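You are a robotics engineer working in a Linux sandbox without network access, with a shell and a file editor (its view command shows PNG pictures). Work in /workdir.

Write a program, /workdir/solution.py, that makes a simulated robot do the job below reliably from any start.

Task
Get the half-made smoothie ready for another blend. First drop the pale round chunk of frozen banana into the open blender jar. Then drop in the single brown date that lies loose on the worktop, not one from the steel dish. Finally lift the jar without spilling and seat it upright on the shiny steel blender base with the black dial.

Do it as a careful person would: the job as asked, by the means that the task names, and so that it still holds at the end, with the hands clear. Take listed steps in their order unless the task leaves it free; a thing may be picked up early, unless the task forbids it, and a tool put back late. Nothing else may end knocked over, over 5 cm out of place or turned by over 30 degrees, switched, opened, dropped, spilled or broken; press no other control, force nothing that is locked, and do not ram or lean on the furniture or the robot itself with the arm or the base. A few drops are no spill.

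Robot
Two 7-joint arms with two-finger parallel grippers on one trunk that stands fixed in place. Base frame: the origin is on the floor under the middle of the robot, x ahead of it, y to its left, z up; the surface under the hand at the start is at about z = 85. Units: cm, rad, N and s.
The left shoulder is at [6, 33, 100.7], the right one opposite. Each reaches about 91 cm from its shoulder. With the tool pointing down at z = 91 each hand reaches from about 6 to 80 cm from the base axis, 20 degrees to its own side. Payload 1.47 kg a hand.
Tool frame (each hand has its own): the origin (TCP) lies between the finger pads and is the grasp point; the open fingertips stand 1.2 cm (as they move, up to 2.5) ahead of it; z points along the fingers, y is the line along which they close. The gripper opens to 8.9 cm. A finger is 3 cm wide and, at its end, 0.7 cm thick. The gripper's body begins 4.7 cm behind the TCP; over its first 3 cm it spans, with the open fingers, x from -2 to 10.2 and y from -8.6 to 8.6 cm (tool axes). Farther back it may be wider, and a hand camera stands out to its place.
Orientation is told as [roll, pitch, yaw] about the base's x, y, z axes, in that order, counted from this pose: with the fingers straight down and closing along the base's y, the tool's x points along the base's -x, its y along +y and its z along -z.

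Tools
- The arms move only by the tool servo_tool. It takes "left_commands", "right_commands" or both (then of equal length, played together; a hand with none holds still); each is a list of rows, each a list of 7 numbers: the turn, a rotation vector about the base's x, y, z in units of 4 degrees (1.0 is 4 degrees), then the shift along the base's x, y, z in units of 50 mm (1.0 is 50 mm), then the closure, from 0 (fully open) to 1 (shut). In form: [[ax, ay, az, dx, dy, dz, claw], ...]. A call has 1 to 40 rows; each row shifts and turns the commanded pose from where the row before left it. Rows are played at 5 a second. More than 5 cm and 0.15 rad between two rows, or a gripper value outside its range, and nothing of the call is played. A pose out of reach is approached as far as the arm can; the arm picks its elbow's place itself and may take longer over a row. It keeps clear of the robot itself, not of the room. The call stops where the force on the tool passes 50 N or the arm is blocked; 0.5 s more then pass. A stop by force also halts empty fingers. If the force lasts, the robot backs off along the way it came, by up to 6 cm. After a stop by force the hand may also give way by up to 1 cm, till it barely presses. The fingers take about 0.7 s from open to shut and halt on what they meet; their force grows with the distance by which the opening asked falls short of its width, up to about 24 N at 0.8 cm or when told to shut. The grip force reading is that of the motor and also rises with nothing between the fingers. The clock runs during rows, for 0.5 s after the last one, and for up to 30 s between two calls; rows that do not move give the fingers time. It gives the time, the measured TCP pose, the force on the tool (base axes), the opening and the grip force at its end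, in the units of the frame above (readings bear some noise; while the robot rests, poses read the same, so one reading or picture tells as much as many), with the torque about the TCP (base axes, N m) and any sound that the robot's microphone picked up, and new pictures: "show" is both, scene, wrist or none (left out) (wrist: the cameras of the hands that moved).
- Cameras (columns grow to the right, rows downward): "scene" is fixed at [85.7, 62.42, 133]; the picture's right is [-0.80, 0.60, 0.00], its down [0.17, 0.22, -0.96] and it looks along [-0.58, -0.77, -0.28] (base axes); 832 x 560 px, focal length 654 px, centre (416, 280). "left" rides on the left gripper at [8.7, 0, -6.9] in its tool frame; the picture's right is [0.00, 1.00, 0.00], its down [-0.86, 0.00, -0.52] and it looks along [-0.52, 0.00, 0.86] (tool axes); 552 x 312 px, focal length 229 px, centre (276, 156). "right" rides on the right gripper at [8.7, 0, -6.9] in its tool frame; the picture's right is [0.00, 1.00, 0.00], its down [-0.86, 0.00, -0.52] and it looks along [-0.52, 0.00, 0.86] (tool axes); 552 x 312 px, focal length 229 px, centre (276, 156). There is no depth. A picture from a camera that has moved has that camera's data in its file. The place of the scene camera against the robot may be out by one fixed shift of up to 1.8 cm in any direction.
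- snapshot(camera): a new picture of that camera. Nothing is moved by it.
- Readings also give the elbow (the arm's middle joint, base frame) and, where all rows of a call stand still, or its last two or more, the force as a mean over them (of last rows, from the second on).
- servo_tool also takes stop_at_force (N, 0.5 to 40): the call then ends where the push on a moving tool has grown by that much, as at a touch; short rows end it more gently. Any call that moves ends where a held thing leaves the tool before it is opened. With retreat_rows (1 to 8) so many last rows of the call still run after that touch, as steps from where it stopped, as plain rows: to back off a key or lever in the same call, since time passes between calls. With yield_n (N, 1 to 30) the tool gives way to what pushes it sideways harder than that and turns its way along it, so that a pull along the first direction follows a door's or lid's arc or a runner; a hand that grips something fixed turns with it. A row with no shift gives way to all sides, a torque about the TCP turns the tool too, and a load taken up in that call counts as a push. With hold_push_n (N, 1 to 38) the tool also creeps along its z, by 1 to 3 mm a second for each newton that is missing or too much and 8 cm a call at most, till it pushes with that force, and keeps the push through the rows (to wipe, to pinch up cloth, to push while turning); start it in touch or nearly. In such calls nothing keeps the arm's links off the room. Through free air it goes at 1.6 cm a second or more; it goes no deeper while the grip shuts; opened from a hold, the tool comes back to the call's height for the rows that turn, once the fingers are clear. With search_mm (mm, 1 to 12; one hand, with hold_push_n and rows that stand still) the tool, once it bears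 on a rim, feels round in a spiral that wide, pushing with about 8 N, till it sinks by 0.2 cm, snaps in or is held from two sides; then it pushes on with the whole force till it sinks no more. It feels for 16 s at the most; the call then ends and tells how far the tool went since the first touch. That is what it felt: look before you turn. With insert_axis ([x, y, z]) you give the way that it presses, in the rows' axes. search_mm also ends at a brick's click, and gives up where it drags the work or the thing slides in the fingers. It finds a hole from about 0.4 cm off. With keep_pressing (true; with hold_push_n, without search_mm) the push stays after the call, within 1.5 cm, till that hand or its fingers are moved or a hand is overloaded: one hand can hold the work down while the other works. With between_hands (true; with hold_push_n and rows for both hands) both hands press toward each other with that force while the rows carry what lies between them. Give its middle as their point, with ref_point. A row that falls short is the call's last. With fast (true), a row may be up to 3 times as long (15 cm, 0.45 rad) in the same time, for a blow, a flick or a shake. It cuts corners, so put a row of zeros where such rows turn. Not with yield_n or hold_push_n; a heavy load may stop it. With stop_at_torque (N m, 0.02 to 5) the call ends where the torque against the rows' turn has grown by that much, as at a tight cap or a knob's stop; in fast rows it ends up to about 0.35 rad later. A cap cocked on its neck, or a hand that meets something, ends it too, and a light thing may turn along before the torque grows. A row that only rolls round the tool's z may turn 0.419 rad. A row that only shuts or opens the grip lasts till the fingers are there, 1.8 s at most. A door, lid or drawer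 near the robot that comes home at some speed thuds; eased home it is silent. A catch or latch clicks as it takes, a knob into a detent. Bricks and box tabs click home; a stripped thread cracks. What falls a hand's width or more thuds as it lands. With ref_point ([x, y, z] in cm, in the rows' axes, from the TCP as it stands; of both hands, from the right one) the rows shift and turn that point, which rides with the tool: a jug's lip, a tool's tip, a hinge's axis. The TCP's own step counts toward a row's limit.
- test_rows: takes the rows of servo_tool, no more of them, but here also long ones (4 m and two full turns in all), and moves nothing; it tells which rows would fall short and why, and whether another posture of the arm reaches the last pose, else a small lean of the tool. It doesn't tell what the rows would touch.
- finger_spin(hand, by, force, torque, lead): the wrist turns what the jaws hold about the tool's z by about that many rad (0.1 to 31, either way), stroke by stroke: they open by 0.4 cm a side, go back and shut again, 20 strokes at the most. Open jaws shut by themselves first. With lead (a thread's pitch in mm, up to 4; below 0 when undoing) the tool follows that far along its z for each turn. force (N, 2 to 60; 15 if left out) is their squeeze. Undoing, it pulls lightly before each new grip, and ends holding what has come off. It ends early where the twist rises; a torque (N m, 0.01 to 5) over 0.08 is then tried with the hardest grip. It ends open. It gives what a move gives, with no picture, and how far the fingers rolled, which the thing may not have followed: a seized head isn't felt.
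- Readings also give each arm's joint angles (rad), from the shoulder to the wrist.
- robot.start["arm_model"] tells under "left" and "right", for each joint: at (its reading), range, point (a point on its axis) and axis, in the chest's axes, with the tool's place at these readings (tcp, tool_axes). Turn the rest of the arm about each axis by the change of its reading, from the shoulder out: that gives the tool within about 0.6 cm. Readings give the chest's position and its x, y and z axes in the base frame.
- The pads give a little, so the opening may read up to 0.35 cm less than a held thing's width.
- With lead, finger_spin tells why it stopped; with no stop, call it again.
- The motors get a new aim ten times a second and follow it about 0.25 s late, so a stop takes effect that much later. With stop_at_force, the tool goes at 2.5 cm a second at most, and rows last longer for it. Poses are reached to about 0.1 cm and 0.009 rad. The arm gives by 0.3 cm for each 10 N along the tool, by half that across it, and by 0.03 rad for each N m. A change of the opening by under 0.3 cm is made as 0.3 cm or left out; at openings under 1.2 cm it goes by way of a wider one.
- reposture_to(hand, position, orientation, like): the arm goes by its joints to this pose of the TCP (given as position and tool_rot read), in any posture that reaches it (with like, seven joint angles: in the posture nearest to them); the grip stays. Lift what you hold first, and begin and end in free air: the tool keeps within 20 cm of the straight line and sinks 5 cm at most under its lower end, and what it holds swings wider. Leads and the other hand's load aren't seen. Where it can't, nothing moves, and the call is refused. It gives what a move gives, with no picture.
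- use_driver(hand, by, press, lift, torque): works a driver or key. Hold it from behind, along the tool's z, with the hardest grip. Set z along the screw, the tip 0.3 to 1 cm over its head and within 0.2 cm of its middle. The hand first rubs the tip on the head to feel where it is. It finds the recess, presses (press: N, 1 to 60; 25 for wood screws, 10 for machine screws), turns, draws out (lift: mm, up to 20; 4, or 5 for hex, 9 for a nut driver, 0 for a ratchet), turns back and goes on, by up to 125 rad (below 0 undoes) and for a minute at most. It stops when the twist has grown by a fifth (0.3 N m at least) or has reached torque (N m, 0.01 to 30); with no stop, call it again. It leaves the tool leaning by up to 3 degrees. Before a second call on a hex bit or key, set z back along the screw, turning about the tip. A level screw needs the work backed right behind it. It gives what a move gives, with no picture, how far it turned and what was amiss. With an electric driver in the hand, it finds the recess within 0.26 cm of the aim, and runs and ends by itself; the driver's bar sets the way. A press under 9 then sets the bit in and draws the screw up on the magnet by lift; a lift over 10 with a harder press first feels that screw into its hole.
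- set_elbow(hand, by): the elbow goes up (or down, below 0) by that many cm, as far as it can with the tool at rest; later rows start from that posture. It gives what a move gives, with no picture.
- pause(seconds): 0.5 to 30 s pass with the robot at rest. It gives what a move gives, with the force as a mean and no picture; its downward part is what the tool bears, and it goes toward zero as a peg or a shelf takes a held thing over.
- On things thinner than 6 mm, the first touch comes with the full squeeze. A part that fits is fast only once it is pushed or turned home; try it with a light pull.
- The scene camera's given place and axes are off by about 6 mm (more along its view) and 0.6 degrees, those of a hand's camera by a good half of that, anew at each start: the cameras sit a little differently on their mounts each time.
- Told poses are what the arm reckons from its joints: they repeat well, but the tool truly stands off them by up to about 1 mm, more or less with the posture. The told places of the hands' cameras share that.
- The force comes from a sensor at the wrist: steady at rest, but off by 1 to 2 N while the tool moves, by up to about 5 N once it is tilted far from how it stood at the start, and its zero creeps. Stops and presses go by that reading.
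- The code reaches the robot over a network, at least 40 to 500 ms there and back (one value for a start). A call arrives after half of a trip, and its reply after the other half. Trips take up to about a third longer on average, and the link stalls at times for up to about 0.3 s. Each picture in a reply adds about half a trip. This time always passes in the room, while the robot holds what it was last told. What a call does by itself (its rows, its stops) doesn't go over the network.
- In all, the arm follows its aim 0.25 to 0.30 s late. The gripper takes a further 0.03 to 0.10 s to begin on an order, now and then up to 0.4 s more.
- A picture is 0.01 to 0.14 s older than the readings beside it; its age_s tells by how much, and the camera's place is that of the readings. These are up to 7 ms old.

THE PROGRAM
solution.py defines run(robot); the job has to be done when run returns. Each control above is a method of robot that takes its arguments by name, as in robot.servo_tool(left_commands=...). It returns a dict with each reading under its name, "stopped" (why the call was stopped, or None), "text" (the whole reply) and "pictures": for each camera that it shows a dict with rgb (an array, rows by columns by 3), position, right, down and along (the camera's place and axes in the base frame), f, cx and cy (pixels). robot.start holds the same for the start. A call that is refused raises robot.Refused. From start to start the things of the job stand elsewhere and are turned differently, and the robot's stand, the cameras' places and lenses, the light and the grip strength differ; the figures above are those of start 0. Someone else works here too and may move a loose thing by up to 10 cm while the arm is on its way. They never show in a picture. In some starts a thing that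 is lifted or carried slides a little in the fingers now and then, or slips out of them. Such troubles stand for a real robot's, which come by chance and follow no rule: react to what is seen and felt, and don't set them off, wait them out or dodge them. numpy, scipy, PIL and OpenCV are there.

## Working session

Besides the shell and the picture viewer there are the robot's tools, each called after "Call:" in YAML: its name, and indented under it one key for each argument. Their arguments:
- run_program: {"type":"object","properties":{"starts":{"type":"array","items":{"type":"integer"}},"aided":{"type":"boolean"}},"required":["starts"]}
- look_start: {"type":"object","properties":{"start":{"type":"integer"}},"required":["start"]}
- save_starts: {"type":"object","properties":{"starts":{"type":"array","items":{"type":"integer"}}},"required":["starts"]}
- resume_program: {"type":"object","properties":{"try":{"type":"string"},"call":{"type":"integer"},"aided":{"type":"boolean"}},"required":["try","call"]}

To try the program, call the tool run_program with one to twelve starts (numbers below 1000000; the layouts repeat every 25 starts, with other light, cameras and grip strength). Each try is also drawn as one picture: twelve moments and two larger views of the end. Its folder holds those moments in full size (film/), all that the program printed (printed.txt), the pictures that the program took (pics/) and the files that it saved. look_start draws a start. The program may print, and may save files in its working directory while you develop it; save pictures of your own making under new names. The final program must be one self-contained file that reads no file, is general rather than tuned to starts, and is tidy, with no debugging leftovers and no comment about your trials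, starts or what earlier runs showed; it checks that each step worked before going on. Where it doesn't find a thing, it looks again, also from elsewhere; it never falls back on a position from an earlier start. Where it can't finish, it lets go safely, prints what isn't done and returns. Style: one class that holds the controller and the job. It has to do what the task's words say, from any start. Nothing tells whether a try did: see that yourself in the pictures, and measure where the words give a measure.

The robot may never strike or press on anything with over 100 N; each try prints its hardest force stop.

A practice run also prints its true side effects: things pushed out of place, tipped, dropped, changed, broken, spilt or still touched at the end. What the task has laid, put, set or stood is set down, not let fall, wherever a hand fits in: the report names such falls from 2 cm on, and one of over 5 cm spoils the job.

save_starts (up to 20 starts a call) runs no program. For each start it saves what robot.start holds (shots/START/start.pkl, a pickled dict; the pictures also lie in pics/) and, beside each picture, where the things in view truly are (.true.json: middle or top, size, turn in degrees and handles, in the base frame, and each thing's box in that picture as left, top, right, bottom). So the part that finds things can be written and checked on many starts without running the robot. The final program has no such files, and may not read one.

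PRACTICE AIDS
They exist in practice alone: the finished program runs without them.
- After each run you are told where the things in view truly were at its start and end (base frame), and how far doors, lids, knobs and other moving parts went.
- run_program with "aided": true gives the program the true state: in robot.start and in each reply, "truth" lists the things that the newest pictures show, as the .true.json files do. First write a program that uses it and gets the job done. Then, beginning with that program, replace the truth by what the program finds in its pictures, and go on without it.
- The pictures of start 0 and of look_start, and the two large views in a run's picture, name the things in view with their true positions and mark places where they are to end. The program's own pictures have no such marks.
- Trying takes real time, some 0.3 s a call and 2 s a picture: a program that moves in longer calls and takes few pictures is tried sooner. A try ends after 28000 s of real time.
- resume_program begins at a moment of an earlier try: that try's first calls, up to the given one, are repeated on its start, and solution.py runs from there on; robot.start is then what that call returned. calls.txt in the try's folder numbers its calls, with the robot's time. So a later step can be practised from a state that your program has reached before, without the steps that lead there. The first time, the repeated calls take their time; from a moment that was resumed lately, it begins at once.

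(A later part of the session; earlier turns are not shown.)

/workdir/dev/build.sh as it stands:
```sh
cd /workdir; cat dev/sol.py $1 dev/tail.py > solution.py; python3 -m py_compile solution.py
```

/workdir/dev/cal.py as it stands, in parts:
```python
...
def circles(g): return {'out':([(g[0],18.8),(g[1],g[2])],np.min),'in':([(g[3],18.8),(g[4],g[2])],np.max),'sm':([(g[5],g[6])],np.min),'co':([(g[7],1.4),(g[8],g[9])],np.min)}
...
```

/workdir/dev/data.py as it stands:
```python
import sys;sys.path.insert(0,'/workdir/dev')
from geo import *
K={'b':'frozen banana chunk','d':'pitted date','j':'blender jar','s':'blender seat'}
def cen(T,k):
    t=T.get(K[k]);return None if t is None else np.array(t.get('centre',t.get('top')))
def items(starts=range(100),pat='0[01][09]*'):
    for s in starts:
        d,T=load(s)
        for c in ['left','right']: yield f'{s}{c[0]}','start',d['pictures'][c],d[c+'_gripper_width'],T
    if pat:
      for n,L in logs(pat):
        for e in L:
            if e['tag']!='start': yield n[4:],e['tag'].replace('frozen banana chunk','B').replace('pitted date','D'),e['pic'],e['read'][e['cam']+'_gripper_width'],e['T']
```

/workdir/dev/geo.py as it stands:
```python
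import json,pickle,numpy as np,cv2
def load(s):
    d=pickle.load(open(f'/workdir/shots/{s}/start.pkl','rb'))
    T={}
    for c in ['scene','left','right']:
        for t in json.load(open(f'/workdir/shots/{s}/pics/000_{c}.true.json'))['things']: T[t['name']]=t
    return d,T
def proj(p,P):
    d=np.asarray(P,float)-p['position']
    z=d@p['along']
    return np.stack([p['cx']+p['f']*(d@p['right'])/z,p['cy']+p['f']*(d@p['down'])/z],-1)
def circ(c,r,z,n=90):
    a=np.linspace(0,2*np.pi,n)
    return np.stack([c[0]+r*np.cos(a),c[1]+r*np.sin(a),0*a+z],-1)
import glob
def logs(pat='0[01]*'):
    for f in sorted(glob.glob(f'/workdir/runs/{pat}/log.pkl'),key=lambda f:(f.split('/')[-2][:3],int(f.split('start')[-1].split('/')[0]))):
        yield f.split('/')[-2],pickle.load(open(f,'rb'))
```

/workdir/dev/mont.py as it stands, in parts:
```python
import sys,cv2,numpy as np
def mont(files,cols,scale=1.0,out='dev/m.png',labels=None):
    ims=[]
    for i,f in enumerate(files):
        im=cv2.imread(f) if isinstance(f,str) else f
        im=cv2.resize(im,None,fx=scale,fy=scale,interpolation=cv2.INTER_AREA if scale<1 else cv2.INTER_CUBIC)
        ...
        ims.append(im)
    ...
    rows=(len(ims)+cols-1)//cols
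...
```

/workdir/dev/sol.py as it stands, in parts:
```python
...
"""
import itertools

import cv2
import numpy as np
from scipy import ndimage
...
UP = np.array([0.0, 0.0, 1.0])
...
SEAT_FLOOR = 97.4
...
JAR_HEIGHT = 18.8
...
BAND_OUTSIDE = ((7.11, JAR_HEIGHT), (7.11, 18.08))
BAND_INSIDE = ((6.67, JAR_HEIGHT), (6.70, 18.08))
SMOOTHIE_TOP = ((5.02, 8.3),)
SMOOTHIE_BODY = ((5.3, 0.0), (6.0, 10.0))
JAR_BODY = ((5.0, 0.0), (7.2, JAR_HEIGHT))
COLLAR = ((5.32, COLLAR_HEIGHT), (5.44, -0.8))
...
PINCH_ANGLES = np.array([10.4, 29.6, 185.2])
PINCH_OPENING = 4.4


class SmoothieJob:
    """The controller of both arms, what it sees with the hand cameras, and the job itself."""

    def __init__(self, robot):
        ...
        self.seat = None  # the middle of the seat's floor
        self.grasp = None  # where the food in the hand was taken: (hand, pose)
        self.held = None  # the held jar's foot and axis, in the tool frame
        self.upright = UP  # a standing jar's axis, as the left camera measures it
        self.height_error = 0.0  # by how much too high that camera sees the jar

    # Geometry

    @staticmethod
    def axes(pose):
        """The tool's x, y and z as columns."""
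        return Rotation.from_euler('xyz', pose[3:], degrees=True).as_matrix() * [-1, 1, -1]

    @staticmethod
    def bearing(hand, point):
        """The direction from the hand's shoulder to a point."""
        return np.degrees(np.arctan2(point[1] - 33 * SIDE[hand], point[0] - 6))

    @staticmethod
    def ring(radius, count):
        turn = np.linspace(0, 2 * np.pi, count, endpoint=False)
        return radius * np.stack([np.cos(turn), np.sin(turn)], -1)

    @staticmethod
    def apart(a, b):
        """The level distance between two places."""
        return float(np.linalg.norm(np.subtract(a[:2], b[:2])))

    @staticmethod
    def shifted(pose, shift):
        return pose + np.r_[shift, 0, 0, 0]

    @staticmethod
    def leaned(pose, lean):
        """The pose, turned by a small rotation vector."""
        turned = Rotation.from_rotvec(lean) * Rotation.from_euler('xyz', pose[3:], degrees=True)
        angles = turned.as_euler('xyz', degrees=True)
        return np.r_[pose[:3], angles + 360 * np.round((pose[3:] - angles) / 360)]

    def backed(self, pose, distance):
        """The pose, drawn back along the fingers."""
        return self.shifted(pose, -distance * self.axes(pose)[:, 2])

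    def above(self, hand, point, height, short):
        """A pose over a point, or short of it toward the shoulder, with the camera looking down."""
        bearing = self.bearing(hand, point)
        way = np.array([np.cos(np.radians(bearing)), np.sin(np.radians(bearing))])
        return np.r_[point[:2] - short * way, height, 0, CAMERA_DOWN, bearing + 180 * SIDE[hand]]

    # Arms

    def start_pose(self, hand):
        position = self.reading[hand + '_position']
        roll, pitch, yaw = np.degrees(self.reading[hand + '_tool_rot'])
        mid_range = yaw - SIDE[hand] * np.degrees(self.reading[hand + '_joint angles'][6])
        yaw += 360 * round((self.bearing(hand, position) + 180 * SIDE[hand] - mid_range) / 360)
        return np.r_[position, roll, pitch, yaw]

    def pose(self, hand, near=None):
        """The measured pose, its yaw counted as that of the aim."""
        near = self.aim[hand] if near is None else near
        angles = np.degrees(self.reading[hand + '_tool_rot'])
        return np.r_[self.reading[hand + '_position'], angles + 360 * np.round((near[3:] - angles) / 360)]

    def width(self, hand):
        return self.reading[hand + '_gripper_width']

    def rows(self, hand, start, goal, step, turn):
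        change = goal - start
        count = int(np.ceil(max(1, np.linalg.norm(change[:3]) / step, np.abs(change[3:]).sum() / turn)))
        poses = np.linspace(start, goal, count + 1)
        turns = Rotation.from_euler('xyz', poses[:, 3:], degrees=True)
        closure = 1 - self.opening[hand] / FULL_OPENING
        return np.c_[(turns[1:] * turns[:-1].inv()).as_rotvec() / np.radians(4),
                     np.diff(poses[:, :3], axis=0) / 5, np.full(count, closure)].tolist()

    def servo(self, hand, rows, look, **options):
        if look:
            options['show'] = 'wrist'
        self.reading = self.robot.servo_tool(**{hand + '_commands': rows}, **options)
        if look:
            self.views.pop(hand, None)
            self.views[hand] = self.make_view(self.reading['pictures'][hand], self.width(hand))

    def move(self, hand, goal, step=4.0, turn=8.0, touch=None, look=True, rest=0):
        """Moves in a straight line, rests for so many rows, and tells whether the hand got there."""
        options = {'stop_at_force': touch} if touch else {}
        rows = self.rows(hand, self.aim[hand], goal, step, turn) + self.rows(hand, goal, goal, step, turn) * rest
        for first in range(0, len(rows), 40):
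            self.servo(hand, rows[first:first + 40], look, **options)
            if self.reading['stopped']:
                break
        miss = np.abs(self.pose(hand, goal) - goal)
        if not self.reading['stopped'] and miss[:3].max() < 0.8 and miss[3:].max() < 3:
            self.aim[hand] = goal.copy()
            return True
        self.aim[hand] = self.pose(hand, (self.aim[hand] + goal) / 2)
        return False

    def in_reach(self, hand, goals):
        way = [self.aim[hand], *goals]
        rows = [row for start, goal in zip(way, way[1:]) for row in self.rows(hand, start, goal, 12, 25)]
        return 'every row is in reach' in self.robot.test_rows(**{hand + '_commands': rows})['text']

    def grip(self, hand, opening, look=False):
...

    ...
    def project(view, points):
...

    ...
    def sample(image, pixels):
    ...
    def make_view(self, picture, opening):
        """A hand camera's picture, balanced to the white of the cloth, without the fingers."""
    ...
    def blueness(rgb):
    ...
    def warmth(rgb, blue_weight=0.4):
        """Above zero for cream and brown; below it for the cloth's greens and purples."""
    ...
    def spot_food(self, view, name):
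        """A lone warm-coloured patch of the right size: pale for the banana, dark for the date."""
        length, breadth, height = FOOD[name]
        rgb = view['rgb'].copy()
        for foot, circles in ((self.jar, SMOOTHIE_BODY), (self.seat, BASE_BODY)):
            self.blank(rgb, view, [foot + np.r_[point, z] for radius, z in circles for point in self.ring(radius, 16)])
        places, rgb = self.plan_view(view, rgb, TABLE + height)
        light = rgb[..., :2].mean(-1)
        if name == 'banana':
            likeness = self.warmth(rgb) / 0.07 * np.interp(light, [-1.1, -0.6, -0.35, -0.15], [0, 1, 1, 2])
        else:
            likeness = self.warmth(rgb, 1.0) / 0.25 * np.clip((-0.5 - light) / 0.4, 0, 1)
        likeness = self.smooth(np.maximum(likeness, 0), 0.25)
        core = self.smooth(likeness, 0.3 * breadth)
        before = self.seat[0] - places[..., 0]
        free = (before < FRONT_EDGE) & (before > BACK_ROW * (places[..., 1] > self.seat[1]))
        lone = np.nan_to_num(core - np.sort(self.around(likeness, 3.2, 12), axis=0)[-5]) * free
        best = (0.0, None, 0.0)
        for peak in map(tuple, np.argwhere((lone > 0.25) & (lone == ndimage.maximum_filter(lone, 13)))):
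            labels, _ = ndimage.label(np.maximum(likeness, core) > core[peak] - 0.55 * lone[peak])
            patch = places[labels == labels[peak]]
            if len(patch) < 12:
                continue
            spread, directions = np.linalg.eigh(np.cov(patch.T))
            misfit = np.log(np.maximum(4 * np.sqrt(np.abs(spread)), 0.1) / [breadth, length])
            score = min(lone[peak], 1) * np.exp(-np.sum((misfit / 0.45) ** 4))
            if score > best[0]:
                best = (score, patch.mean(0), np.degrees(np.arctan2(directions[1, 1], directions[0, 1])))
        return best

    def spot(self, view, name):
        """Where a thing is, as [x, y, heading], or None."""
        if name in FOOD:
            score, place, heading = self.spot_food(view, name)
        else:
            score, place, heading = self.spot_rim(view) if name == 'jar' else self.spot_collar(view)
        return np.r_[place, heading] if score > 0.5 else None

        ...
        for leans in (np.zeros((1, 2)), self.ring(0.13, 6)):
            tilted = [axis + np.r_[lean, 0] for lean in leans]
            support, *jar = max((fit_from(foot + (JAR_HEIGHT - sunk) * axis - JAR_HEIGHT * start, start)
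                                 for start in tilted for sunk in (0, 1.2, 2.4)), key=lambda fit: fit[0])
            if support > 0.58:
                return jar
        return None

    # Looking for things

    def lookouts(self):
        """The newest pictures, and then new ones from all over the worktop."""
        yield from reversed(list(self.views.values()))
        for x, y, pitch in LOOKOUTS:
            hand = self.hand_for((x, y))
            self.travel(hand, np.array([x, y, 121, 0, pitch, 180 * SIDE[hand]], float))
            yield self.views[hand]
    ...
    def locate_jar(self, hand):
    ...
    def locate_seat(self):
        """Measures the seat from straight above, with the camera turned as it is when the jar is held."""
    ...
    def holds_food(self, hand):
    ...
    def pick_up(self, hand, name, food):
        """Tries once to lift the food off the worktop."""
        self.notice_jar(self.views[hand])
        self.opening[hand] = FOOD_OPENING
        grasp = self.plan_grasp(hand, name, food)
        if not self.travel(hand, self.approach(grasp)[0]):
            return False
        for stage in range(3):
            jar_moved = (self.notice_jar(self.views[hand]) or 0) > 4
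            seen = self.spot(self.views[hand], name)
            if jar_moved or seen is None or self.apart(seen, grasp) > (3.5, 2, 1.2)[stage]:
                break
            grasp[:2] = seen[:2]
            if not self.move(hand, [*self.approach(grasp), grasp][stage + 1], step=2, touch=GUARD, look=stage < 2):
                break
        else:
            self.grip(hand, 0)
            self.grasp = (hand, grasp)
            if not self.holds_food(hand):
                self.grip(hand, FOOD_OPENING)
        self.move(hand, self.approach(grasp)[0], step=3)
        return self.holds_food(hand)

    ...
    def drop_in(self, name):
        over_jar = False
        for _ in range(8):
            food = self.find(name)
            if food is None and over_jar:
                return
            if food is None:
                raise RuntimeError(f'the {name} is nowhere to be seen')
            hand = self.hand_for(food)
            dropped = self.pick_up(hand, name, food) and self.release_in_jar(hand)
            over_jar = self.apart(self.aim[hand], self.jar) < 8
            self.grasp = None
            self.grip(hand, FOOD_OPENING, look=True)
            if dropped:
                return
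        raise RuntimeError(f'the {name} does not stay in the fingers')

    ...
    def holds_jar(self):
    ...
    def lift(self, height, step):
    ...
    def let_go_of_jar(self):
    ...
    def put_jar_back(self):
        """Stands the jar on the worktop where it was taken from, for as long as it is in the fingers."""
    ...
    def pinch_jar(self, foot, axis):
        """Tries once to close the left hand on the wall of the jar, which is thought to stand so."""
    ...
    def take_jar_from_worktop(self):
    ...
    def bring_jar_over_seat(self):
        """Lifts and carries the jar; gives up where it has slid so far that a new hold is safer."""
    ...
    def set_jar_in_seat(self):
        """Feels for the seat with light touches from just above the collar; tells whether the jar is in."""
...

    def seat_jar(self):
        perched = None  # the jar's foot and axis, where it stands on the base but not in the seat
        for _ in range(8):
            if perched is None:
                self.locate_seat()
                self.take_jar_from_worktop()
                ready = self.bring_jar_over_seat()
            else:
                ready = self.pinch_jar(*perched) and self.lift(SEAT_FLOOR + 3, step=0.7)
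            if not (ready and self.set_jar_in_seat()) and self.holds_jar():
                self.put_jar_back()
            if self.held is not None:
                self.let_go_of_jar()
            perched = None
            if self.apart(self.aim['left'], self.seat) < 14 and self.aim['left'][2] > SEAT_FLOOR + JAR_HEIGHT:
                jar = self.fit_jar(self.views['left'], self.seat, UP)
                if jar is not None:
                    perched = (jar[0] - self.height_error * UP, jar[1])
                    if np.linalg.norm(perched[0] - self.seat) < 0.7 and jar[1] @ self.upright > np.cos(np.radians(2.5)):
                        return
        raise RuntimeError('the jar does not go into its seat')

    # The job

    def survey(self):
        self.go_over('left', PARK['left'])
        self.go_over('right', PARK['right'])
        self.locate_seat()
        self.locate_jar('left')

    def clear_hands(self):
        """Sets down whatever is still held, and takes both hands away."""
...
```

View /workdir/dev/m1.png

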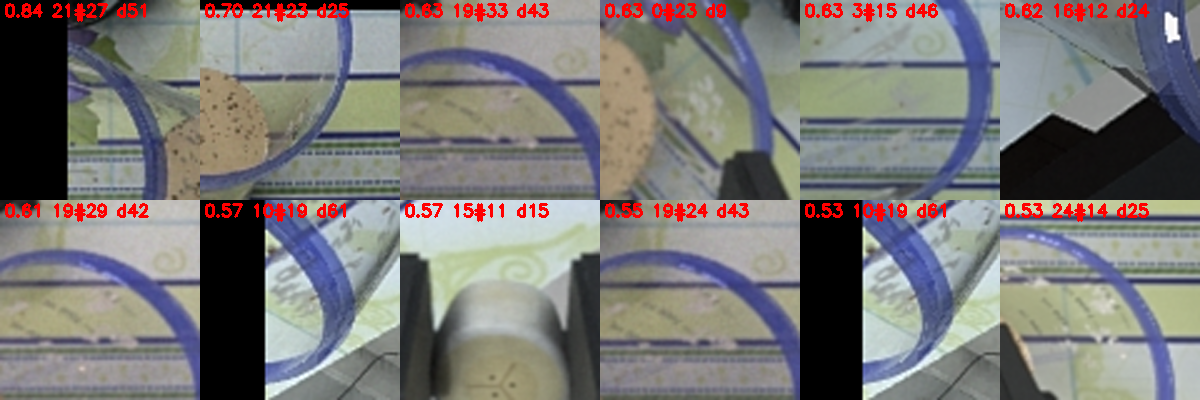

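```bash
cd /workdir; sed -i 's/for foot, circles in ((self.jar, SMOOTHIE_BODY), (self.seat, BASE_BODY)):/for foot, circles in ((self.jar, JAR_BODY), (self.seat, BASE_BODY)):/' dev/sol.py; cd dev; python3 ev9.py '01[456]*'; python3 ev4.py bd | cut -c1-260; cat > ev11.py <<'E'
from data import *
import sol,sys
J=sol.SmoothieJob.__new__(sol.SmoothieJob);rng=np.random.default_rng(0)
R=[]
for n,L in [x for p in sys.argv[1:] for x in logs(p)]:
    for i,e in enumerate(L):
        T=e['T'];j,s=cen(T,'j'),cen(T,'s')
        if 'pick_up' not in e['tag']: continue
        k='b' if e['cam']=='left' else 'd';p=cen(T,k)
        if p[2]>87: continue
        v=J.make_view(e['pic'],e['read'][e['cam']+'_gripper_width']);J.jar=np.r_[j[:2]+(p-j)[:2]/np.linalg.norm((p-j)[:2]),85];J.seat=s
        sc,q,hd=J.spot_food(v,{'b':'banana','d':'date'}[k])
        R.append((round(float(sc),2),n,i,k,None if q is None else round(float(np.linalg.norm(q-p[:2])),1)))
print(len(R),sorted(R)[:10])
E
python3 ev11.py '01[2456]*'
```

```text
upright 237 [0.2  0.99 1.   1.   1.  ] from above [0.99 1.   1.   1.  ] err [0.28 0.95 1.02]
fallen 20 [0.21 0.24 0.57 0.72 0.97] from above [0.22 0.23 0.38 0.58] err [0.68 1.17 1.21]
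false from above [0.36, 0.36, 0.17, 0.0, 0.0, 0.0, 0.0, 0.0, 0.0, 0.0]
('b', 'start') 100 right 99 score [0.46 0.99 1.   1.  ] err [0.4  0.93 1.73] head  low ['53l'] wrong [('78l', 0.13, [56.0, 52.0])]
('d', 'start') 100 right 96 score [0.5  0.82 0.94 0.98] err [0.4  0.89 1.06] head [1.33 8.16] low ['3r', '99r'] wrong [('68r', 0.0, [35.0, -5.0]), ('18r', 0.0, [35.0, -6.0])]
('b', 'B survey') 16 right 16 score [1. 1. 1. 1.] err [0.18 0.46 0.71] head  low [] wrong []
('b', 'B z110') 16 right 16 score [1. 1. 1. 1.] err [0.23 0.54 0.63] head  low [] wrong []
('b', 'B z97') 16 right 16 score [0.99 1.   1.   1.  ] err [0.26 0.54 0.62] head  low [] wrong []
('b', 'B z91') 16 right 15 score [0.56 0.85 0.99 1.  ] err [0.34 0.61 0.7 ] head  low ['start14'] wrong []
('d', 'D survey') 18 right 18 score [0.94 0.96 0.99 0.99] err [0.3  0.47 0.49] head [1.35 4.26] low [] wrong []
('d', 'D z110') 18 right 18 score [0.96 0.98 0.99 0.99] err [0.31 0.62 0.67] head [0.77 3.91] low [] wrong []
('d', 'D z97') 18 right 18 score [0.99 1.   1.   1.  ] err [0.28 0.52 0.58] head [1.58 2.88] low [] wrong []
('d', 'D z91') 18 right 16 score [0.97 0.99 1.   1.  ] err [0.3  0.44 0.63] head [1.54 7.25] low [] wrong []
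172 [(0.95, '014_start17', 10, 'b', 0.8), (0.97, '014_start3', 17, 'd', 0.2), (0.97, '014_start7', 22, 'd', 0.5), (0.97, '016_start21', 10, 'b', 0.1), (0.98, '014_start17', 9, 'b', 0.7), (0.98, '015_start5', 9, 'b', 0.3), (0.99, '012_start2', 18, 'b', 0.3), (0.99, '012_start2', 19, 'b', 0.3), (0.99, '014_start15', 10, 'b', 0.4), (0.99, '014_start15', 17, 'd', 0.0)]
```

```bash
cd /workdir; python3 - <<'E'
s=open('dev/sol.py').read()
s=s.replace('''SMOOTHIE_BODY = ((5.3, 0.0), (6.0, 10.0))
''','')
s=s.replace('''            if food is None and over_jar:
                return
''','''            if food is None and over_jar:
                print(f'The {name} slipped out over the jar and is not on the worktop.')
                return
''')
open('dev/sol.py','w').write(s)
E
cat > dev/x2.py <<'E'

_grip = SmoothieJob.grip
def _g(self, hand, opening, look=False):
    _grip(self, hand, opening, look)
    if opening == 0 and self.aim[hand][2] < 90 and self.holds_food(hand):
        n = self.__dict__.setdefault('nrel', 0); self.nrel += 1
        if n in (0, 2):
            k = int(abs(self.robot.start['left_position'][0]) * 100)
            self.move(hand, self.aim[hand] + [0, 0, 5 + k % 4, (0, 12, -20)[k % 3], 0, 0], look=False)
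            _grip(self, hand, self.width(hand) + 0.5); _grip(self, hand, 0)
SmoothieJob.grip = _g
_low = SmoothieJob.lower
def _lower(self, height, force=3.0):
    if height > 90 and not self.__dict__.get('dropped'):
        self.dropped = True
        k = int(abs(self.robot.start['left_position'][1]) * 100)
        off = np.r_[np.cos(k), np.sin(k), 0] * (1.0, 1.6, 2.2, 2.8)[k % 4]
        print('drop offset', off)
        self.move('left', self.shifted(self.aim['left'], off), look=False)
        self.grip('left', 4.4); self.move('left', self.backed(self.aim['left'], 7), step=2, look=False); self.grip('left', 0)
    return _low(self, height, force)
SmoothieJob.lower = _lower
E
sh dev/build.sh dev/x2.py
```

```text
(no output)
```

Call:
run_program:
  starts: [125,119,121,122,123,124]
  aided: true

```text
start 125: the program ran to its end; ended at 294 s after 99 calls; force stops 0; side effects: none; picture: runs/017_start125/film.png
truly, at the start (base frame, cm): frozen banana chunk middle [34.3, 20.9, 86.2], turned 88.0 degrees; blender jar middle [47.2, 12.4, 94.4], turned 128.0 degrees; pitted date middle [51.4, -16.6, 85.8], turned -65.0 degrees; blender seat top [68.8, 11.9, 97.4], turned -90.0 degrees
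truly, at the end (base frame, cm): blender jar middle [67.8, 11.3, 107.7], turned 114.0 degrees; blender seat top [68.8, 11.9, 97.4], turned -90.0 degrees; plastic milk jug middle [66.1, 40.5, 92.5], turned 120.0 degrees
truly, parts that move: blender drive coupling turns from 0 (shut) to 360 (open) degrees: 0 at the start, 0 to 0 on the way, -0 at the end; blender speed dial turns from 0 (shut) to 100 (open) degrees: 0 at the start, 0 to 0 on the way, 0 at the end; food processor dial turns from 0 (shut) to 60 (open) degrees: 0 at the start, 0 to 0 on the way, 0 at the end; pulse button slides from 0 (shut) to 3 (open) mm: -0 at the start, -0 to -0 on the way, -0 at the end; left cupboard door turns from 0 (shut) to 108 (open) degrees: 0 at the start, 0 to 0 on the way, 0 at the end; microwave door turns from 0 (shut) to 100 (open) degrees: 0 at the start, 0 to 0 on the way, 0 at the end; right cupboard door turns from 0 (shut) to 108 (open) degrees: 0 at the start, 0 to 0 on the way, 0 at the end
drop offset [1.39 0.8  0.  ]
Not done: seating the jar on the base (the seat of the blender base is nowhere to be seen).
t 293.7 {'find': '6/7', 'pick_up': '2/4', 'release_in_jar': '2/2', 'pinch_jar': '1/1', 'bring_jar_over_seat': '1/1', 'lower': '0/1', 'measure_held': '7/7'}

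start 119: the program ran to its end; ended at 246 s after 93 calls; force stops 0; side effects: none; picture: runs/017_start119/film.png
truly, at the start (base frame, cm): frozen banana chunk middle [41.5, 31.9, 86.2], turned 45.0 degrees; blender jar middle [43.7, 12.1, 94.4], turned 55.0 degrees; pitted date middle [43.8, -27.7, 85.8], turned -158.0 degrees; blender seat top [68.8, 6.9, 97.4], turned -90.0 degrees
truly, at the end (base frame, cm): blender jar middle [68.8, 7.0, 106.8], turned 58.0 degrees; plastic milk jug middle [66.1, 35.5, 92.5], turned 120.0 degrees; tall glass middle [64.0, 48.0, 91.8], turned -90.0 degrees
truly, parts that move: blender drive coupling turns from 0 (shut) to 360 (open) degrees: 0 at the start, 0 to 0 on the way, 0 at the end; blender speed dial turns from 0 (shut) to 100 (open) degrees: 0 at the start, 0 to 0 on the way, 0 at the end; food processor dial turns from 0 (shut) to 60 (open) degrees: 0 at the start, 0 to 0 on the way, 0 at the end; microwave door turns from 0 (shut) to 100 (open) degrees: 0 at the start, 0 to 0 on the way, 0 at the end; microwave power dial turns from 0 (shut) to 180 (open) degrees: 180 at the start, 180 to 180 on the way, 180 at the end; microwave timer dial turns from 0 (shut) to 300 (open) degrees: 0 at the start, 0 to 0 on the way, 0 at the end
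drop offset [1.88 1.15 0.  ]
Done: the banana and the date are in the jar, and the jar is seated on its base.
t 245.8 {'find': '6/6', 'pick_up': '2/4', 'release_in_jar': '2/2', 'pinch_jar': '2/2', 'bring_jar_over_seat': '1/1', 'lower': '1/2', 'measure_held': '14/14'}

start 121: the program ran to its end; ended at 254 s after 81 calls; force stops 0; side effects: none; picture: runs/017_start121/film.png
truly, at the start (base frame, cm): frozen banana chunk middle [57.7, 40.3, 86.2], turned 147.0 degrees; blender jar middle [53.3, -12.7, 94.4], turned -120.0 degrees; pitted date middle [52.5, -50.6, 85.8], turned -7.0 degrees; blender seat top [73.8, 6.9, 97.4], turned -90.0 degrees; blender drive coupling middle [73.8, 6.9, 96.8], turned to 0.0 degrees (shut 0.0, open 360.0); blender speed dial middle [66.7, 2.1, 89.0], turned to 0.0 degrees (shut 0.0, open 100.0)
truly, at the end (base frame, cm): blender jar middle [73.8, 7.1, 106.8], turned -122.0 degrees
truly, parts that move: blender drive coupling turns from 0 (shut) to 360 (open) degrees: 0 at the start, 0 to 0 on the way, 0 at the end; blender speed dial turns from 0 (shut) to 100 (open) degrees: 0 at the start, 0 to 0 on the way, 0 at the end; food processor dial turns from 0 (shut) to 60 (open) degrees: 0 at the start, 0 to 0 on the way, 0 at the end; pulse button slides from 0 (shut) to 3 (open) mm: -0 at the start, -0 to -0 on the way, -0 at the end; kitchen scale tare button slides from 0 (shut) to 2 (open) mm: -0 at the start, -0 to -0 on the way, -0 at the end; microwave door turns from 0 (shut) to 100 (open) degrees: 0 at the start, 0 to 0 on the way, 0 at the end; microwave power dial turns from 0 (shut) to 180 (open) degrees: 180 at the start, 180 to 180 on the way, 180 at the end; microwave timer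 dial turns from 0 (shut) to 300 (open) degrees: 0 at the start, 0 to 0 on the way, 0 at the end
drop offset [-0.55  1.5   0.  ]
Done: the banana and the date are in the jar, and the jar is seated on its base.
t 253.6 {'find': '6/6', 'pick_up': '2/4', 'release_in_jar': '2/2', 'pinch_jar': '1/1', 'bring_jar_over_seat': '1/1', 'lower': '0/1', 'measure_held': '8/8'}

start 122: the program ran to its end; ended at 146 s after 64 calls; force stops 0; side effects: none; picture: runs/017_start122/film.png
truly, at the start (base frame, cm): frozen banana chunk middle [41.9, 38.1, 86.2], turned 107.0 degrees; blender jar middle [49.8, 8.2, 94.4], turned 146.0 degrees; pitted date middle [45.4, -13.4, 85.8], turned -101.0 degrees; blender seat top [68.8, 6.9, 97.4], turned -90.0 degrees; blender speed dial middle [61.7, 2.1, 89.0], turned to 0.0 degrees (shut 0.0, open 100.0); blender drive coupling middle [68.8, 6.9, 96.8], turned to 0.0 degrees (shut 0.0, open 360.0)
truly, at the end (base frame, cm): frozen banana chunk middle [38.8, 41.8, 86.5], turned 43.0 degrees; blender jar middle [49.8, 8.2, 94.4], turned 146.0 degrees; pitted date middle [45.4, -13.4, 85.8], turned -101.0 degrees; plastic milk jug middle [66.1, 35.5, 92.5], turned 120.0 degrees; tall glass middle [64.0, 48.0, 91.8], turned -90.0 degrees
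truly, parts that move: blender speed dial turns from 0 (shut) to 100 (open) degrees: 0 at the start, 0 to 0 on the way, 0 at the end; blender drive coupling turns from 0 (shut) to 360 (open) degrees: 0 at the start, 0 to 0 on the way, 0 at the end; food processor dial turns from 0 (shut) to 60 (open) degrees: 0 at the start, 0 to 0 on the way, 0 at the end; pulse button slides from 0 (shut) to 3 (open) mm: -0 at the start, -0 to -0 on the way, -0 at the end
Not done: dropping the banana into the jar, dropping the date into the jar, seating the jar on the base (the banana does not stay in the fingers).
t 145.7 {'find': '10/10', 'pick_up': '0/8', 'release_in_jar': '0/0', 'pinch_jar': '0/0', 'bring_jar_over_seat': '0/0', 'lower': '0/0', 'measure_held': '0/0'}

start 123: the program ran to its end; ended at 272 s after 100 calls; force stops 0; side effects: chunk on the floor; spilled 344 ml or g; something was spilt; picture: runs/017_start123/film.png
truly, at the start (base frame, cm): frozen banana chunk middle [52.4, 33.7, 86.2], turned 1.0 degrees; blender jar middle [40.5, 15.3, 94.4], turned -30.0 degrees; pitted date middle [50.5, -21.6, 85.8], turned 142.0 degrees; blender seat top [68.8, 6.9, 97.4], turned -90.0 degrees
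truly, at the end (base frame, cm): frozen banana chunk middle [16.1, 61.8, 1.5], turned -113.0 degrees; blender jar middle [47.1, 10.6, 90.8], turned -81.0 degrees; blender seat top [68.8, 6.9, 97.4], turned -90.0 degrees; plastic milk jug middle [66.1, 35.5, 92.5], turned 120.0 degrees; tall glass middle [64.0, 48.0, 91.8], turned -90.0 degrees
truly, parts that move: blender drive coupling turns from 0 (shut) to 360 (open) degrees: 0 at the start, 0 to 0 on the way, -0 at the end; blender speed dial turns from 0 (shut) to 100 (open) degrees: 0 at the start, 0 to 0 on the way, 0 at the end; microwave door turns from 0 (shut) to 100 (open) degrees: 0 at the start, 0 to 0 on the way, 0 at the end; food processor dial turns from 0 (shut) to 60 (open) degrees: 0 at the start, 0 to 0 on the way, 0 at the end
drop offset [-2.64  0.92  0.  ]
Not done: seating the jar on the base (the jar is nowhere to be seen).
t 272.2 {'find': '7/8', 'pick_up': '2/4', 'release_in_jar': '2/2', 'pinch_jar': '1/1', 'bring_jar_over_seat': '1/1', 'lower': '0/1', 'measure_held': '7/7'}

start 124: the program ran to its end; ended at 276 s after 97 calls; force stops 1, the hardest at 58 N; side effects: none; picture: runs/017_start124/film.png
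truly, at the start (base frame, cm): frozen banana chunk middle [52.7, 47.9, 86.2], turned 13.0 degrees; blender jar middle [43.9, -5.4, 94.4], turned 34.0 degrees; pitted date middle [58.6, -32.8, 85.8], turned 159.0 degrees; blender seat top [73.8, 6.9, 97.4], turned -90.0 degrees
truly, at the end (base frame, cm): blender jar middle [73.7, 7.1, 106.8], turned 40.0 degrees
truly, parts that move: blender drive coupling turns from 0 (shut) to 360 (open) degrees: 0 at the start, 0 to 0 on the way, 0 at the end; blender speed dial turns from 0 (shut) to 100 (open) degrees: 0 at the start, 0 to 0 on the way, 0 at the end; food processor dial turns from 0 (shut) to 60 (open) degrees: 0 at the start, 0 to 0 on the way, 0 at the end; microwave door turns from 0 (shut) to 100 (open) degrees: 0 at the start, 0 to 0 on the way, 0 at the end; microwave power dial turns from 0 (shut) to 180 (open) degrees: 180 at the start, 180 to 180 on the way, 180 at the end; microwave timer dial turns from 0 (shut) to 300 (open) degrees: 0 at the start, 0 to 0 on the way, 0 at the end; right cupboard door turns from 0 (shut) to 108 (open) degrees: 0 at the start, 0 to 0 on the way, 0 at the end
drop offset [-0.02  1.    0.  ]
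Not done: seating the jar on the base (the seat of the blender base is nowhere to be seen).
t 275.7 {'find': '6/7', 'pick_up': '2/4', 'release_in_jar': '2/2', 'pinch_jar': '1/1', 'bring_jar_over_seat': '1/1', 'lower': '0/1', 'measure_held': '8/8'}
```

```bash
cd /workdir; for s in 125 124; do echo == $s; awk '/> lower/{f=1} f' runs/017_start$s/log.txt | cut -c1-170 | head -12; done; grep -B2 -A3 "stopped" runs/017_start124/log.txt | cut -c1-330 | head -12; echo == 122; awk '/< pick_up False/{f=1} f' runs/017_start122/log.txt | cut -c1-170 | head -24
```

```text
== 125
   > lower (96.70)
    [235.5] # l [ 69.8   18.97 116.11  11.4   28.42 185.82] F [0.5, 0.2, -7.8] w 0.67 28.3  J[70.1, 12.7, 108.8] t0 y120.0  
    [237.9] # l [ 69.78  18.93 116.13  11.4   28.42 185.82] F [0.5, -0.2, 0.3] w 4.37 0.8  J[69.2, 12.3, 108.1] t8 y116.0  
    [240.5] # l [ 66.38  19.97 122.06  11.4   28.3  185.82] F [0.8, 0.0, 0.1] w 4.37 0.1  J[67.9, 11.3, 107.7] t17 y117.0  
    [242.9] # l [ 66.37  19.97 122.09  11.4   28.42 185.82] F [0.7, 0.1, 0.0] w 0.0 21.8   
   < lower False 
  < set_jar_in_seat False 
  [245.1] #51 l [ 61.52  21.51 130.74  11.4   28.42 185.88] F [0.7, 0.1, -0.2] w 0.0 21.0   
  < fit_jar None ([0.46, 1.0, 0.09], 42)
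  > locate_seat ()
   [249.6] #52 l [ 64.01  11.76 114.28   0.23  30.88 180.26] F [0.1, -0.4, 1.4] w 0.0 21.5   
   < spot_collar (0.38,[ 83.91 -14.25],0.00) 
== 124
   > lower (96.70)
    [220.8] # l [ 73.34  14.29 116.25  11.12  29.56 185.42] F [0.5, 0.0, -7.7] w 0.67 27.4  J[73.7, 7.9, 108.7] t0 y36.0  
    [223.1] # l [ 73.32  14.32 116.38  11.4   30.08 185.59] F [0.6, -0.3, 0.1] w 4.35 0.7  J[73.8, 7.2, 108.0] t7 y36.0  
    [224.7] # l [ 69.76  15.26 122.26  11.4   30.08 185.59] F [1.0, 0.2, -0.5] w 4.35 0.0  J[73.7, 5.6, 107.6] t14 y34.0  
    [226.9] # l [ 69.71  15.29 122.32  11.4   30.08 185.59] F [0.3, 0.1, -0.3] w 0.0 18.9   
   < lower False 
  < set_jar_in_seat False 
  [229.0] #49 l [ 64.71  16.8  130.82  11.4   30.08 185.71] F [0.6, 0.3, -0.2] w 0.0 19.2   
  < fit_jar None ([0.67, 0.89, 0.07], 42)
  > locate_seat ()
   [233.6] #50 l [ 69.6    7.58 119.57   2.18  34.61 181.29] F [0.9, -0.4, -1.7] w 0.0 0.1  J[74.6, 4.4, 107.8] t21 y37.0 stopped in row 5 (left hand): the force on the t
   < spot_collar (0.01,[ 66.   -33.75],0.00) 
  < fit_jar None ([0.67, 0.89, 0.07], 42)
  > locate_seat ()
   [233.6] #50 l [ 69.6    7.58 119.57   2.18  34.61 181.29] F [0.9, -0.4, -1.7] w 0.0 0.1  J[74.6, 4.4, 107.8] t21 y37.0 stopped in row 5 (left hand): the force on the tool passed its limit at 58 N (the readings are from after the stop); the commanded pose is now the measured one ['stops so far: 1, the hardest at 58 N']
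   < spot_collar (0.01,[ 66.   -33.75],0.00) 
   > find (blender base,left)
    < spot_collar (0.01,[ 66.   -33.75],0.00) 
== 122
  < pick_up False 
  [55.8] #13 l [ 42.01  38.3  109.85   0.    -0.11 188.28] F [-0.4, 0.1, -0.3] w 5.98 0.1   
  > find (banana)
   < spot_food (0.57,[38.81 41.58],132.76) 
   [57.7] #14 l [ 34.98  40.68 113.82   0.    31.28 194.59] F [-0.5, -0.5, -0.4] w 5.98 0.0   
   < spot_food (0.76,[38.48 41.71],83.36) 
  < find [38.48 41.71 83.36] 
  > pick_up (left,banana,[38.48 41.71 83.36])
   < spot_rim (0.23,[50.   32.12],0.00) 
   < in_reach True 
   < plan_grasp [ 38.48  41.71  87.75   0.     0.   195.02] 
   [59.7] #15 l [ 38.59  41.87 109.86   0.06   0.23 194.82] F [-0.4, 0.2, 0.2] w 5.98 0.0   
   < spot_rim (0.25,[53.56 36.85],0.00) 
   < spot_food (0.65,[38.7 41.7],108.46) 
   [65.0] #16 l [ 38.76  41.89  98.57   0.06   0.23 194.82] F [-0.3, -0.2, -0.2] w 5.98 0.0   
   < spot_rim (-0.00,[33.3  23.74],0.00) 
   < spot_food (0.41,[38.59 41.68],133.04) 
   [66.8] #17 l [ 38.79  41.82 109.75   0.06   0.29 194.82] F [-0.6, 0.0, -0.3] w 5.98 0.1   
  < pick_up False 
  [68.5] #18 l [ 38.75  41.81 109.77   0.06   0.29 194.82] F [-0.6, 0.0, -0.2] w 5.98 0.0   
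  > find (banana)
   < spot_food (0.62,[38.67 41.8 ],97.20) 
   [70.1] #19 l [ 34.91  40.91 113.72  -0.29  31.11 194.87] F [-0.1, -0.4, 0.0] w 5.98 0.1   
   < spot_food (0.71,[38.34 41.68],82.53) 
```

```bash
cd /workdir; python3 - <<'E'
s=open('dev/sol.py').read()
a=s.index('    @staticmethod\n    def off_edge'); b=s.index('    # Looking for things')
s=s[:a]+'''    @staticmethod
    def off_edge(view, pixels, outline, foot, axis):
        """By how many pixels points lie outside an outline."""
        local = (pixels - view['centre']) / view['f']
        rays = np.c_[local, np.ones(len(local))] @ view['axes'].T
        facing = UP if outline.level else axis
        gaps = []
        for radius, height in outline.circles:
            centre = foot + height * axis - view['position']
            depth = (centre @ facing) / (rays @ facing)
            gaps.append((np.linalg.norm(rays * depth[:, None] - centre, axis=1) - radius) * view['f'] / depth)
        return outline.merge(gaps, axis=0)

    def edge_points(self, view, outline, foot, axis, reach):
        """The pixels near an expected outline at which its image falls most steeply outward.

        Also tells at how many places the outline is in view.
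        """
        facing = UP if outline.level else axis
        across = np.cross([0, 1, 0], facing)
        across /= np.linalg.norm(across)
        outward = self.ring(1, 120) @ [across, np.cross(facing, across)]
        radius, height = outline.circles[0]
        circle = foot + height * axis + radius * outward
        pixels = self.project(view, circle)
        tangent = np.roll(pixels, 1, 0) - np.roll(pixels, -1, 0)
        tangent /= np.linalg.norm(tangent, axis=1, keepdims=True)
        normal = tangent[:, ::-1] * [1, -1]
        normal *= np.sign(np.sum(normal * (self.project(view, circle + 0.1 * outward) - pixels), 1, keepdims=True))
        for _ in range(2):
            pixels = pixels - normal * self.off_edge(view, pixels, outline, foot, axis)[:, None]
        steps = np.arange(-reach - 2, reach + 2.01, 0.5)
        lines = pixels[:, None] + steps[:, None] * normal[:, None]
        profile = np.mean([self.sample(outline.image, lines + k * tangent[:, None]) for k in (-1.5, 0, 1.5)], axis=0)
        fall = np.nan_to_num(-ndimage.gaussian_filter1d(profile, 1.6, axis=1, order=1, truncate=2.6), nan=-1)
        index = np.argmax(fall[:, 4:-4], axis=1) + 4
        before, peak, after = (fall[np.arange(len(index)), index + k] for k in (-1, 0, 1))
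        sharp = (peak > outline.least_fall) & (np.minimum(before, after) > 0) & (peak >= np.maximum(before, after))
        offset = steps[index] + 0.25 * (after - before) / np.maximum(2 * peak - before - after, 1e-9)
        return (pixels + offset[:, None] * normal)[sharp], np.isfinite(profile).all(1).sum()

    def fit_outlines(self, view, outlines, place, guess, stiffness, reaches):
        """Fits outlines to a picture, looking for their edges ever closer by.

        place turns the unknowns into a foot and an axis. Gives these, and for each outline the
        share of its visible part that lies on an edge.
        """
        def gaps(unknowns):
            return [self.off_edge(view, pixels, outline, *place(unknowns)) for pixels, outline in zip(edges, outlines)]

        fit = guess
        for reach in reaches:
            edges, in_view = zip(*(self.edge_points(view, outline, *place(fit), reach) for outline in outlines))
            fit = least_squares(lambda unknowns: np.concatenate(gaps(unknowns) + [(unknowns - guess) * stiffness]),
                                fit, loss='cauchy', f_scale=max(0.6, reach / 5), max_nfev=30).x
        return *place(fit), np.array([np.sum(np.abs(gap) < 1) for gap in gaps(fit)]) / np.maximum(in_view, 30)

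    def fit_seat(self, view, seat):
        collar = Outline(-view['rgb'].mean(-1), COLLAR, np.min, 0.015, True)
        seat, _, support = self.fit_outlines(view, [collar], lambda foot: (foot, UP), seat, [0, 0, 1], (12, 4, 2))
        return seat if support[0] > 0.5 else None

    def fit_jar(self, view, foot, axis):
        """The jar's foot and axis, from the edges of its blue band and of the smoothie, or None.

        The search starts from the guess and from lower down, and then from leaning poses.
        """
        def place(unknowns):
            tilted = np.r_[unknowns[3:], 1] / np.linalg.norm(np.r_[unknowns[3:], 1])
            return unknowns[:3] - JAR_HEIGHT * tilted, tilted

        def fit_from(rim, tilted):
            for outlines, stiff, reaches in ((band, 10, (45, 30, 14, 7, 3)), (band + [smoothie], 3, (7, 4, 3, 2))):
                guess = np.r_[rim, tilted[:2] / tilted[2]]
                base, tilted, support = self.fit_outlines(view, outlines, place, guess, [0.2] * 3 + [stiff] * 2, reaches)
                rim = base + JAR_HEIGHT * tilted
            return support.mean() * (support.min() > 0.2), base, tilted

        blue = self.blueness(view['rgb'])
        band = [Outline(blue, BAND_OUTSIDE, np.min, 0.012, False), Outline(-blue, BAND_INSIDE, np.max, 0.012, False)]
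        smoothie = Outline(self.warmth(view['rgb']), SMOOTHIE_TOP, np.min, 0.003, True)
        for leans in (np.zeros((1, 2)), self.ring(0.13, 6)):
            support, *jar = max((fit_from(foot + (JAR_HEIGHT - sunk) * axis, axis + np.r_[lean, 0])
                                 for lean in leans for sunk in (0, 1.2, 2.4)), key=lambda fit: fit[0])
            if support > 0.58:
                return jar
        return None

'''+s[b:]
s=s.replace('''import itertools

''','''import itertools
from collections import namedtuple

''')
s=s.replace('''PINCH_OPENING = 4.4
''','''PINCH_OPENING = 4.4

# An edge to look for in an image: the rim of the union (np.min) or the overlap (np.max) of circles.
# A level one stays so when the thing leans.
Outline = namedtuple('Outline', 'image circles merge least_fall level')
''')
s=s.replace('''    def spot(self, view, name):''','''    def spot(self, view, name, least=0.5):''').replace("if score > 0.5 else None","if score > least else None")
s=s.replace('''            seen = self.spot(self.views[hand], name)
            if jar_moved''','''            seen = self.spot(self.views[hand], name, least=0.15)
            if jar_moved''')
a=s.index('    def seat_jar'); b=s.index('    # The job\n')
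s=s[:a]+'''    def jar_on_base(self):
        """The jar's foot and axis, if the left hand is high over the base and sees it there; else None."""
        if self.apart(self.aim['left'], self.seat) > 14 or self.aim['left'][2] < SEAT_FLOOR + JAR_HEIGHT:
            return None
        jar = self.fit_jar(self.views['left'], self.seat, UP)
        if jar is None or np.linalg.norm(jar[0] - self.seat) > 4:
            return None
        return jar[0] - self.height_error * UP, jar[1]

    def seat_jar(self):
        on_base = None
        for _ in range(8):
            if on_base is None:
                self.locate_seat()
                self.take_jar_from_worktop()
                ready = self.bring_jar_over_seat()
            else:
                ready = self.pinch_jar(*on_base) and self.lift(SEAT_FLOOR + 3.5, step=0.7)
            if not (ready and self.set_jar_in_seat()) and self.holds_jar():
                self.put_jar_back()
            if self.held is not None:
                self.let_go_of_jar()
            on_base = self.jar_on_base()
            if on_base is None:
                self.locate_jar('left')
            elif np.linalg.norm(on_base[0] - self.seat) < 0.9 and on_base[1] @ self.upright > np.cos(np.radians(3)):
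                return
        raise RuntimeError('the jar does not go into its seat')

'''+s[b:]
open('dev/sol.py','w').write(s)
E
cd dev; python3 ev8.py '0[01][09]*' '01[245]*' | head -12; python3 - <<'E'
from data import *
import sol
from sol import *
np.set_printoptions(precision=2,suppress=True,linewidth=170)
class K(sol.SmoothieJob):
    def __init__(s): s.sup=[]
    def fit_outlines(s,*a):
        r=super().fit_outlines(*a)
        if len(r[2])==3: s.sup.append(r)
        return r
J=K()
for run,i in (('017_start125',51),('017_start124',49)):
    for n,L in logs(run):
        e=L[i];v=J.make_view(e['pic'],0);J.sup=[];r=J.fit_jar(v,cen(e['T'],'s'),UP);b=max(J.sup,key=lambda q:sum(q[2]))
        print(r,b[2],np.degrees(np.arccos(b[1][2])),b[0]+9.4*b[1],cen(e['T'],'j'),len(J.sup))
E
awk '/> lower/{f=1} f' ../runs/017_start119/log.txt | cut -c1-170 | sed -n 3,22p
```

```text
none 010_start10 32 11 [0.9  0.62 0.  ]
195 [[0.61 0.48 0.31 0.68]
 [0.74 0.52 0.48 0.71]
 [0.8  0.69 0.66 0.75]
 [0.94 0.76 0.76 0.82]]
8 192 195 0.45 [('010_start13 32', None, array([0.23, 0.13, 0.38]), 20), ('010_start15 44', None, array([0.16, 0.29, 0.22]), 30), ('014_start10 46', None, array([0.13, 0.15, 0.78]), 31)]
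323
[[ 0.63  0.8   0.16  0.53  0.66]
 [ 0.39  0.69  0.27  0.45  1.46]
 [ 0.9   0.25  0.12  0.42 18.37]
 [ 0.85  0.32  0.06  0.41 18.95]
 [ 0.81  0.3   0.11  0.41 17.84]
[array([69.16, 12.76, 98.94]), array([-0.22, -0.18,  0.96])] [0.94 0.89 0.48] 16.88976418691127 [ 67.05  11.02 107.94] [ 67.9  11.3 107.7] 21
None [0.59 0.98 0.02] 73.88947660428116 [ 75.78  -3.22 112.7 ] [ 73.7   5.6 107.6] 21
    [206.1] # l [ 70.2   14.46 115.98  11.4   31.   185.99] F [0.4, -0.1, 0.2] w 4.36 0.0  J[70.6, 8.3, 108.2] t1 y56.0  
    [207.6] # l [ 66.57  15.5  121.84  11.4   31.   185.99] F [0.3, -0.2, -0.3] w 4.36 0.1   
    [209.7] # l [ 66.54  15.5  121.91  11.4   31.11 185.99] F [0.1, -0.1, -0.2] w 0.0 18.8   
   < lower False 
  < set_jar_in_seat False 
  [211.6] #50 l [ 61.36  16.98 130.29  11.4   31.11 186.11] F [0.3, 0.5, -0.3] w 0.0 19.3   
  < fit_jar ([70.87  8.19 98.26],[-0.02 -0.01  1.  ]) ([0.95, 0.99, 0.75], 6)
  > pinch_jar ([70.87  8.19 98.79],[-0.02 -0.01  1.  ])
   [217.1] #51 l [ 66.91  15.13 121.09   9.97  30.88 185.19] F [0.0, 0.4, -0.1] w 4.4 0.1   
   < fit_jar ([70.83  8.36 98.32],[-0.02 -0.02  1.  ]) ([0.95, 0.97, 0.86], 6)
   [220.7] #52 l [ 70.25  14.34 115.61   9.97  30.88 185.19] F [0.1, 0.2, 0.0] w 4.4 0.1   
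   < fit_jar ([70.84  8.43 98.29],[-0.02 -0.02  1.  ]) ([0.88, 0.81, 0.65], 6)
   [223.1] #53 l [ 70.23  14.36 115.58   9.91  30.88 185.08] F [-1.1, 1.5, 0.0] w 0.68 28.0  J[70.7, 8.1, 108.2] t1 y58.0  
   < fit_jar ([70.8   8.17 98.27],[-0.01 -0.02  1.  ]) ([1.0, 0.72, 0.81], 6)
   < measure_held True foot [70.8   8.17 98.8 ] tilt [ 0.01 -0.9 ] rim_t [ 0.63  6.68 -0.21] ax_t [ 28.96   9.5  -48.52]
  < pinch_jar True 
  [224.7] #54 l [ 70.23  14.61 117.04  10.49  30.48 185.31] F [0.1, 0.5, -7.5] w 0.68 28.0  J[70.6, 8.4, 109.7] t0 y57.0  
  < measure_held True foot [ 70.68   8.48 100.38] tilt [ 0.2  -0.88] rim_t [ 0.63  6.64 -0.3 ] ax_t [ 28.78  10.   -48.53]
  > set_jar_in_seat ()
   [227.6] #55 l [ 68.38  13.33 116.01  11.8   30.48 186.11] F [0.2, 0.2, -7.4] w 0.68 28.4  J[68.8, 6.9, 108.8] t1 y57.0  
```

```bash
cd /workdir; python3 - <<'E'
s=open('dev/sol.py').read()
s=s.replace('''        jar = self.fit_jar(self.views['left'], self.seat, UP)
        if jar is None or np.linalg.norm(jar[0] - self.seat) > 4:
            return None
        return jar[0] - self.height_error * UP, jar[1]
''','''        for lean in (np.zeros(2), *self.ring(0.22, 6)):
            jar = self.fit_jar(self.views['left'], self.seat, np.r_[lean, 1])
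            if jar is not None and np.linalg.norm(jar[0] - self.seat) < 4:
                return jar[0] - self.height_error * UP, jar[1]
        return None
''')
open('dev/sol.py','w').write(s)
E
sh dev/build.sh dev/x2.py
```

```text
(no output)
```

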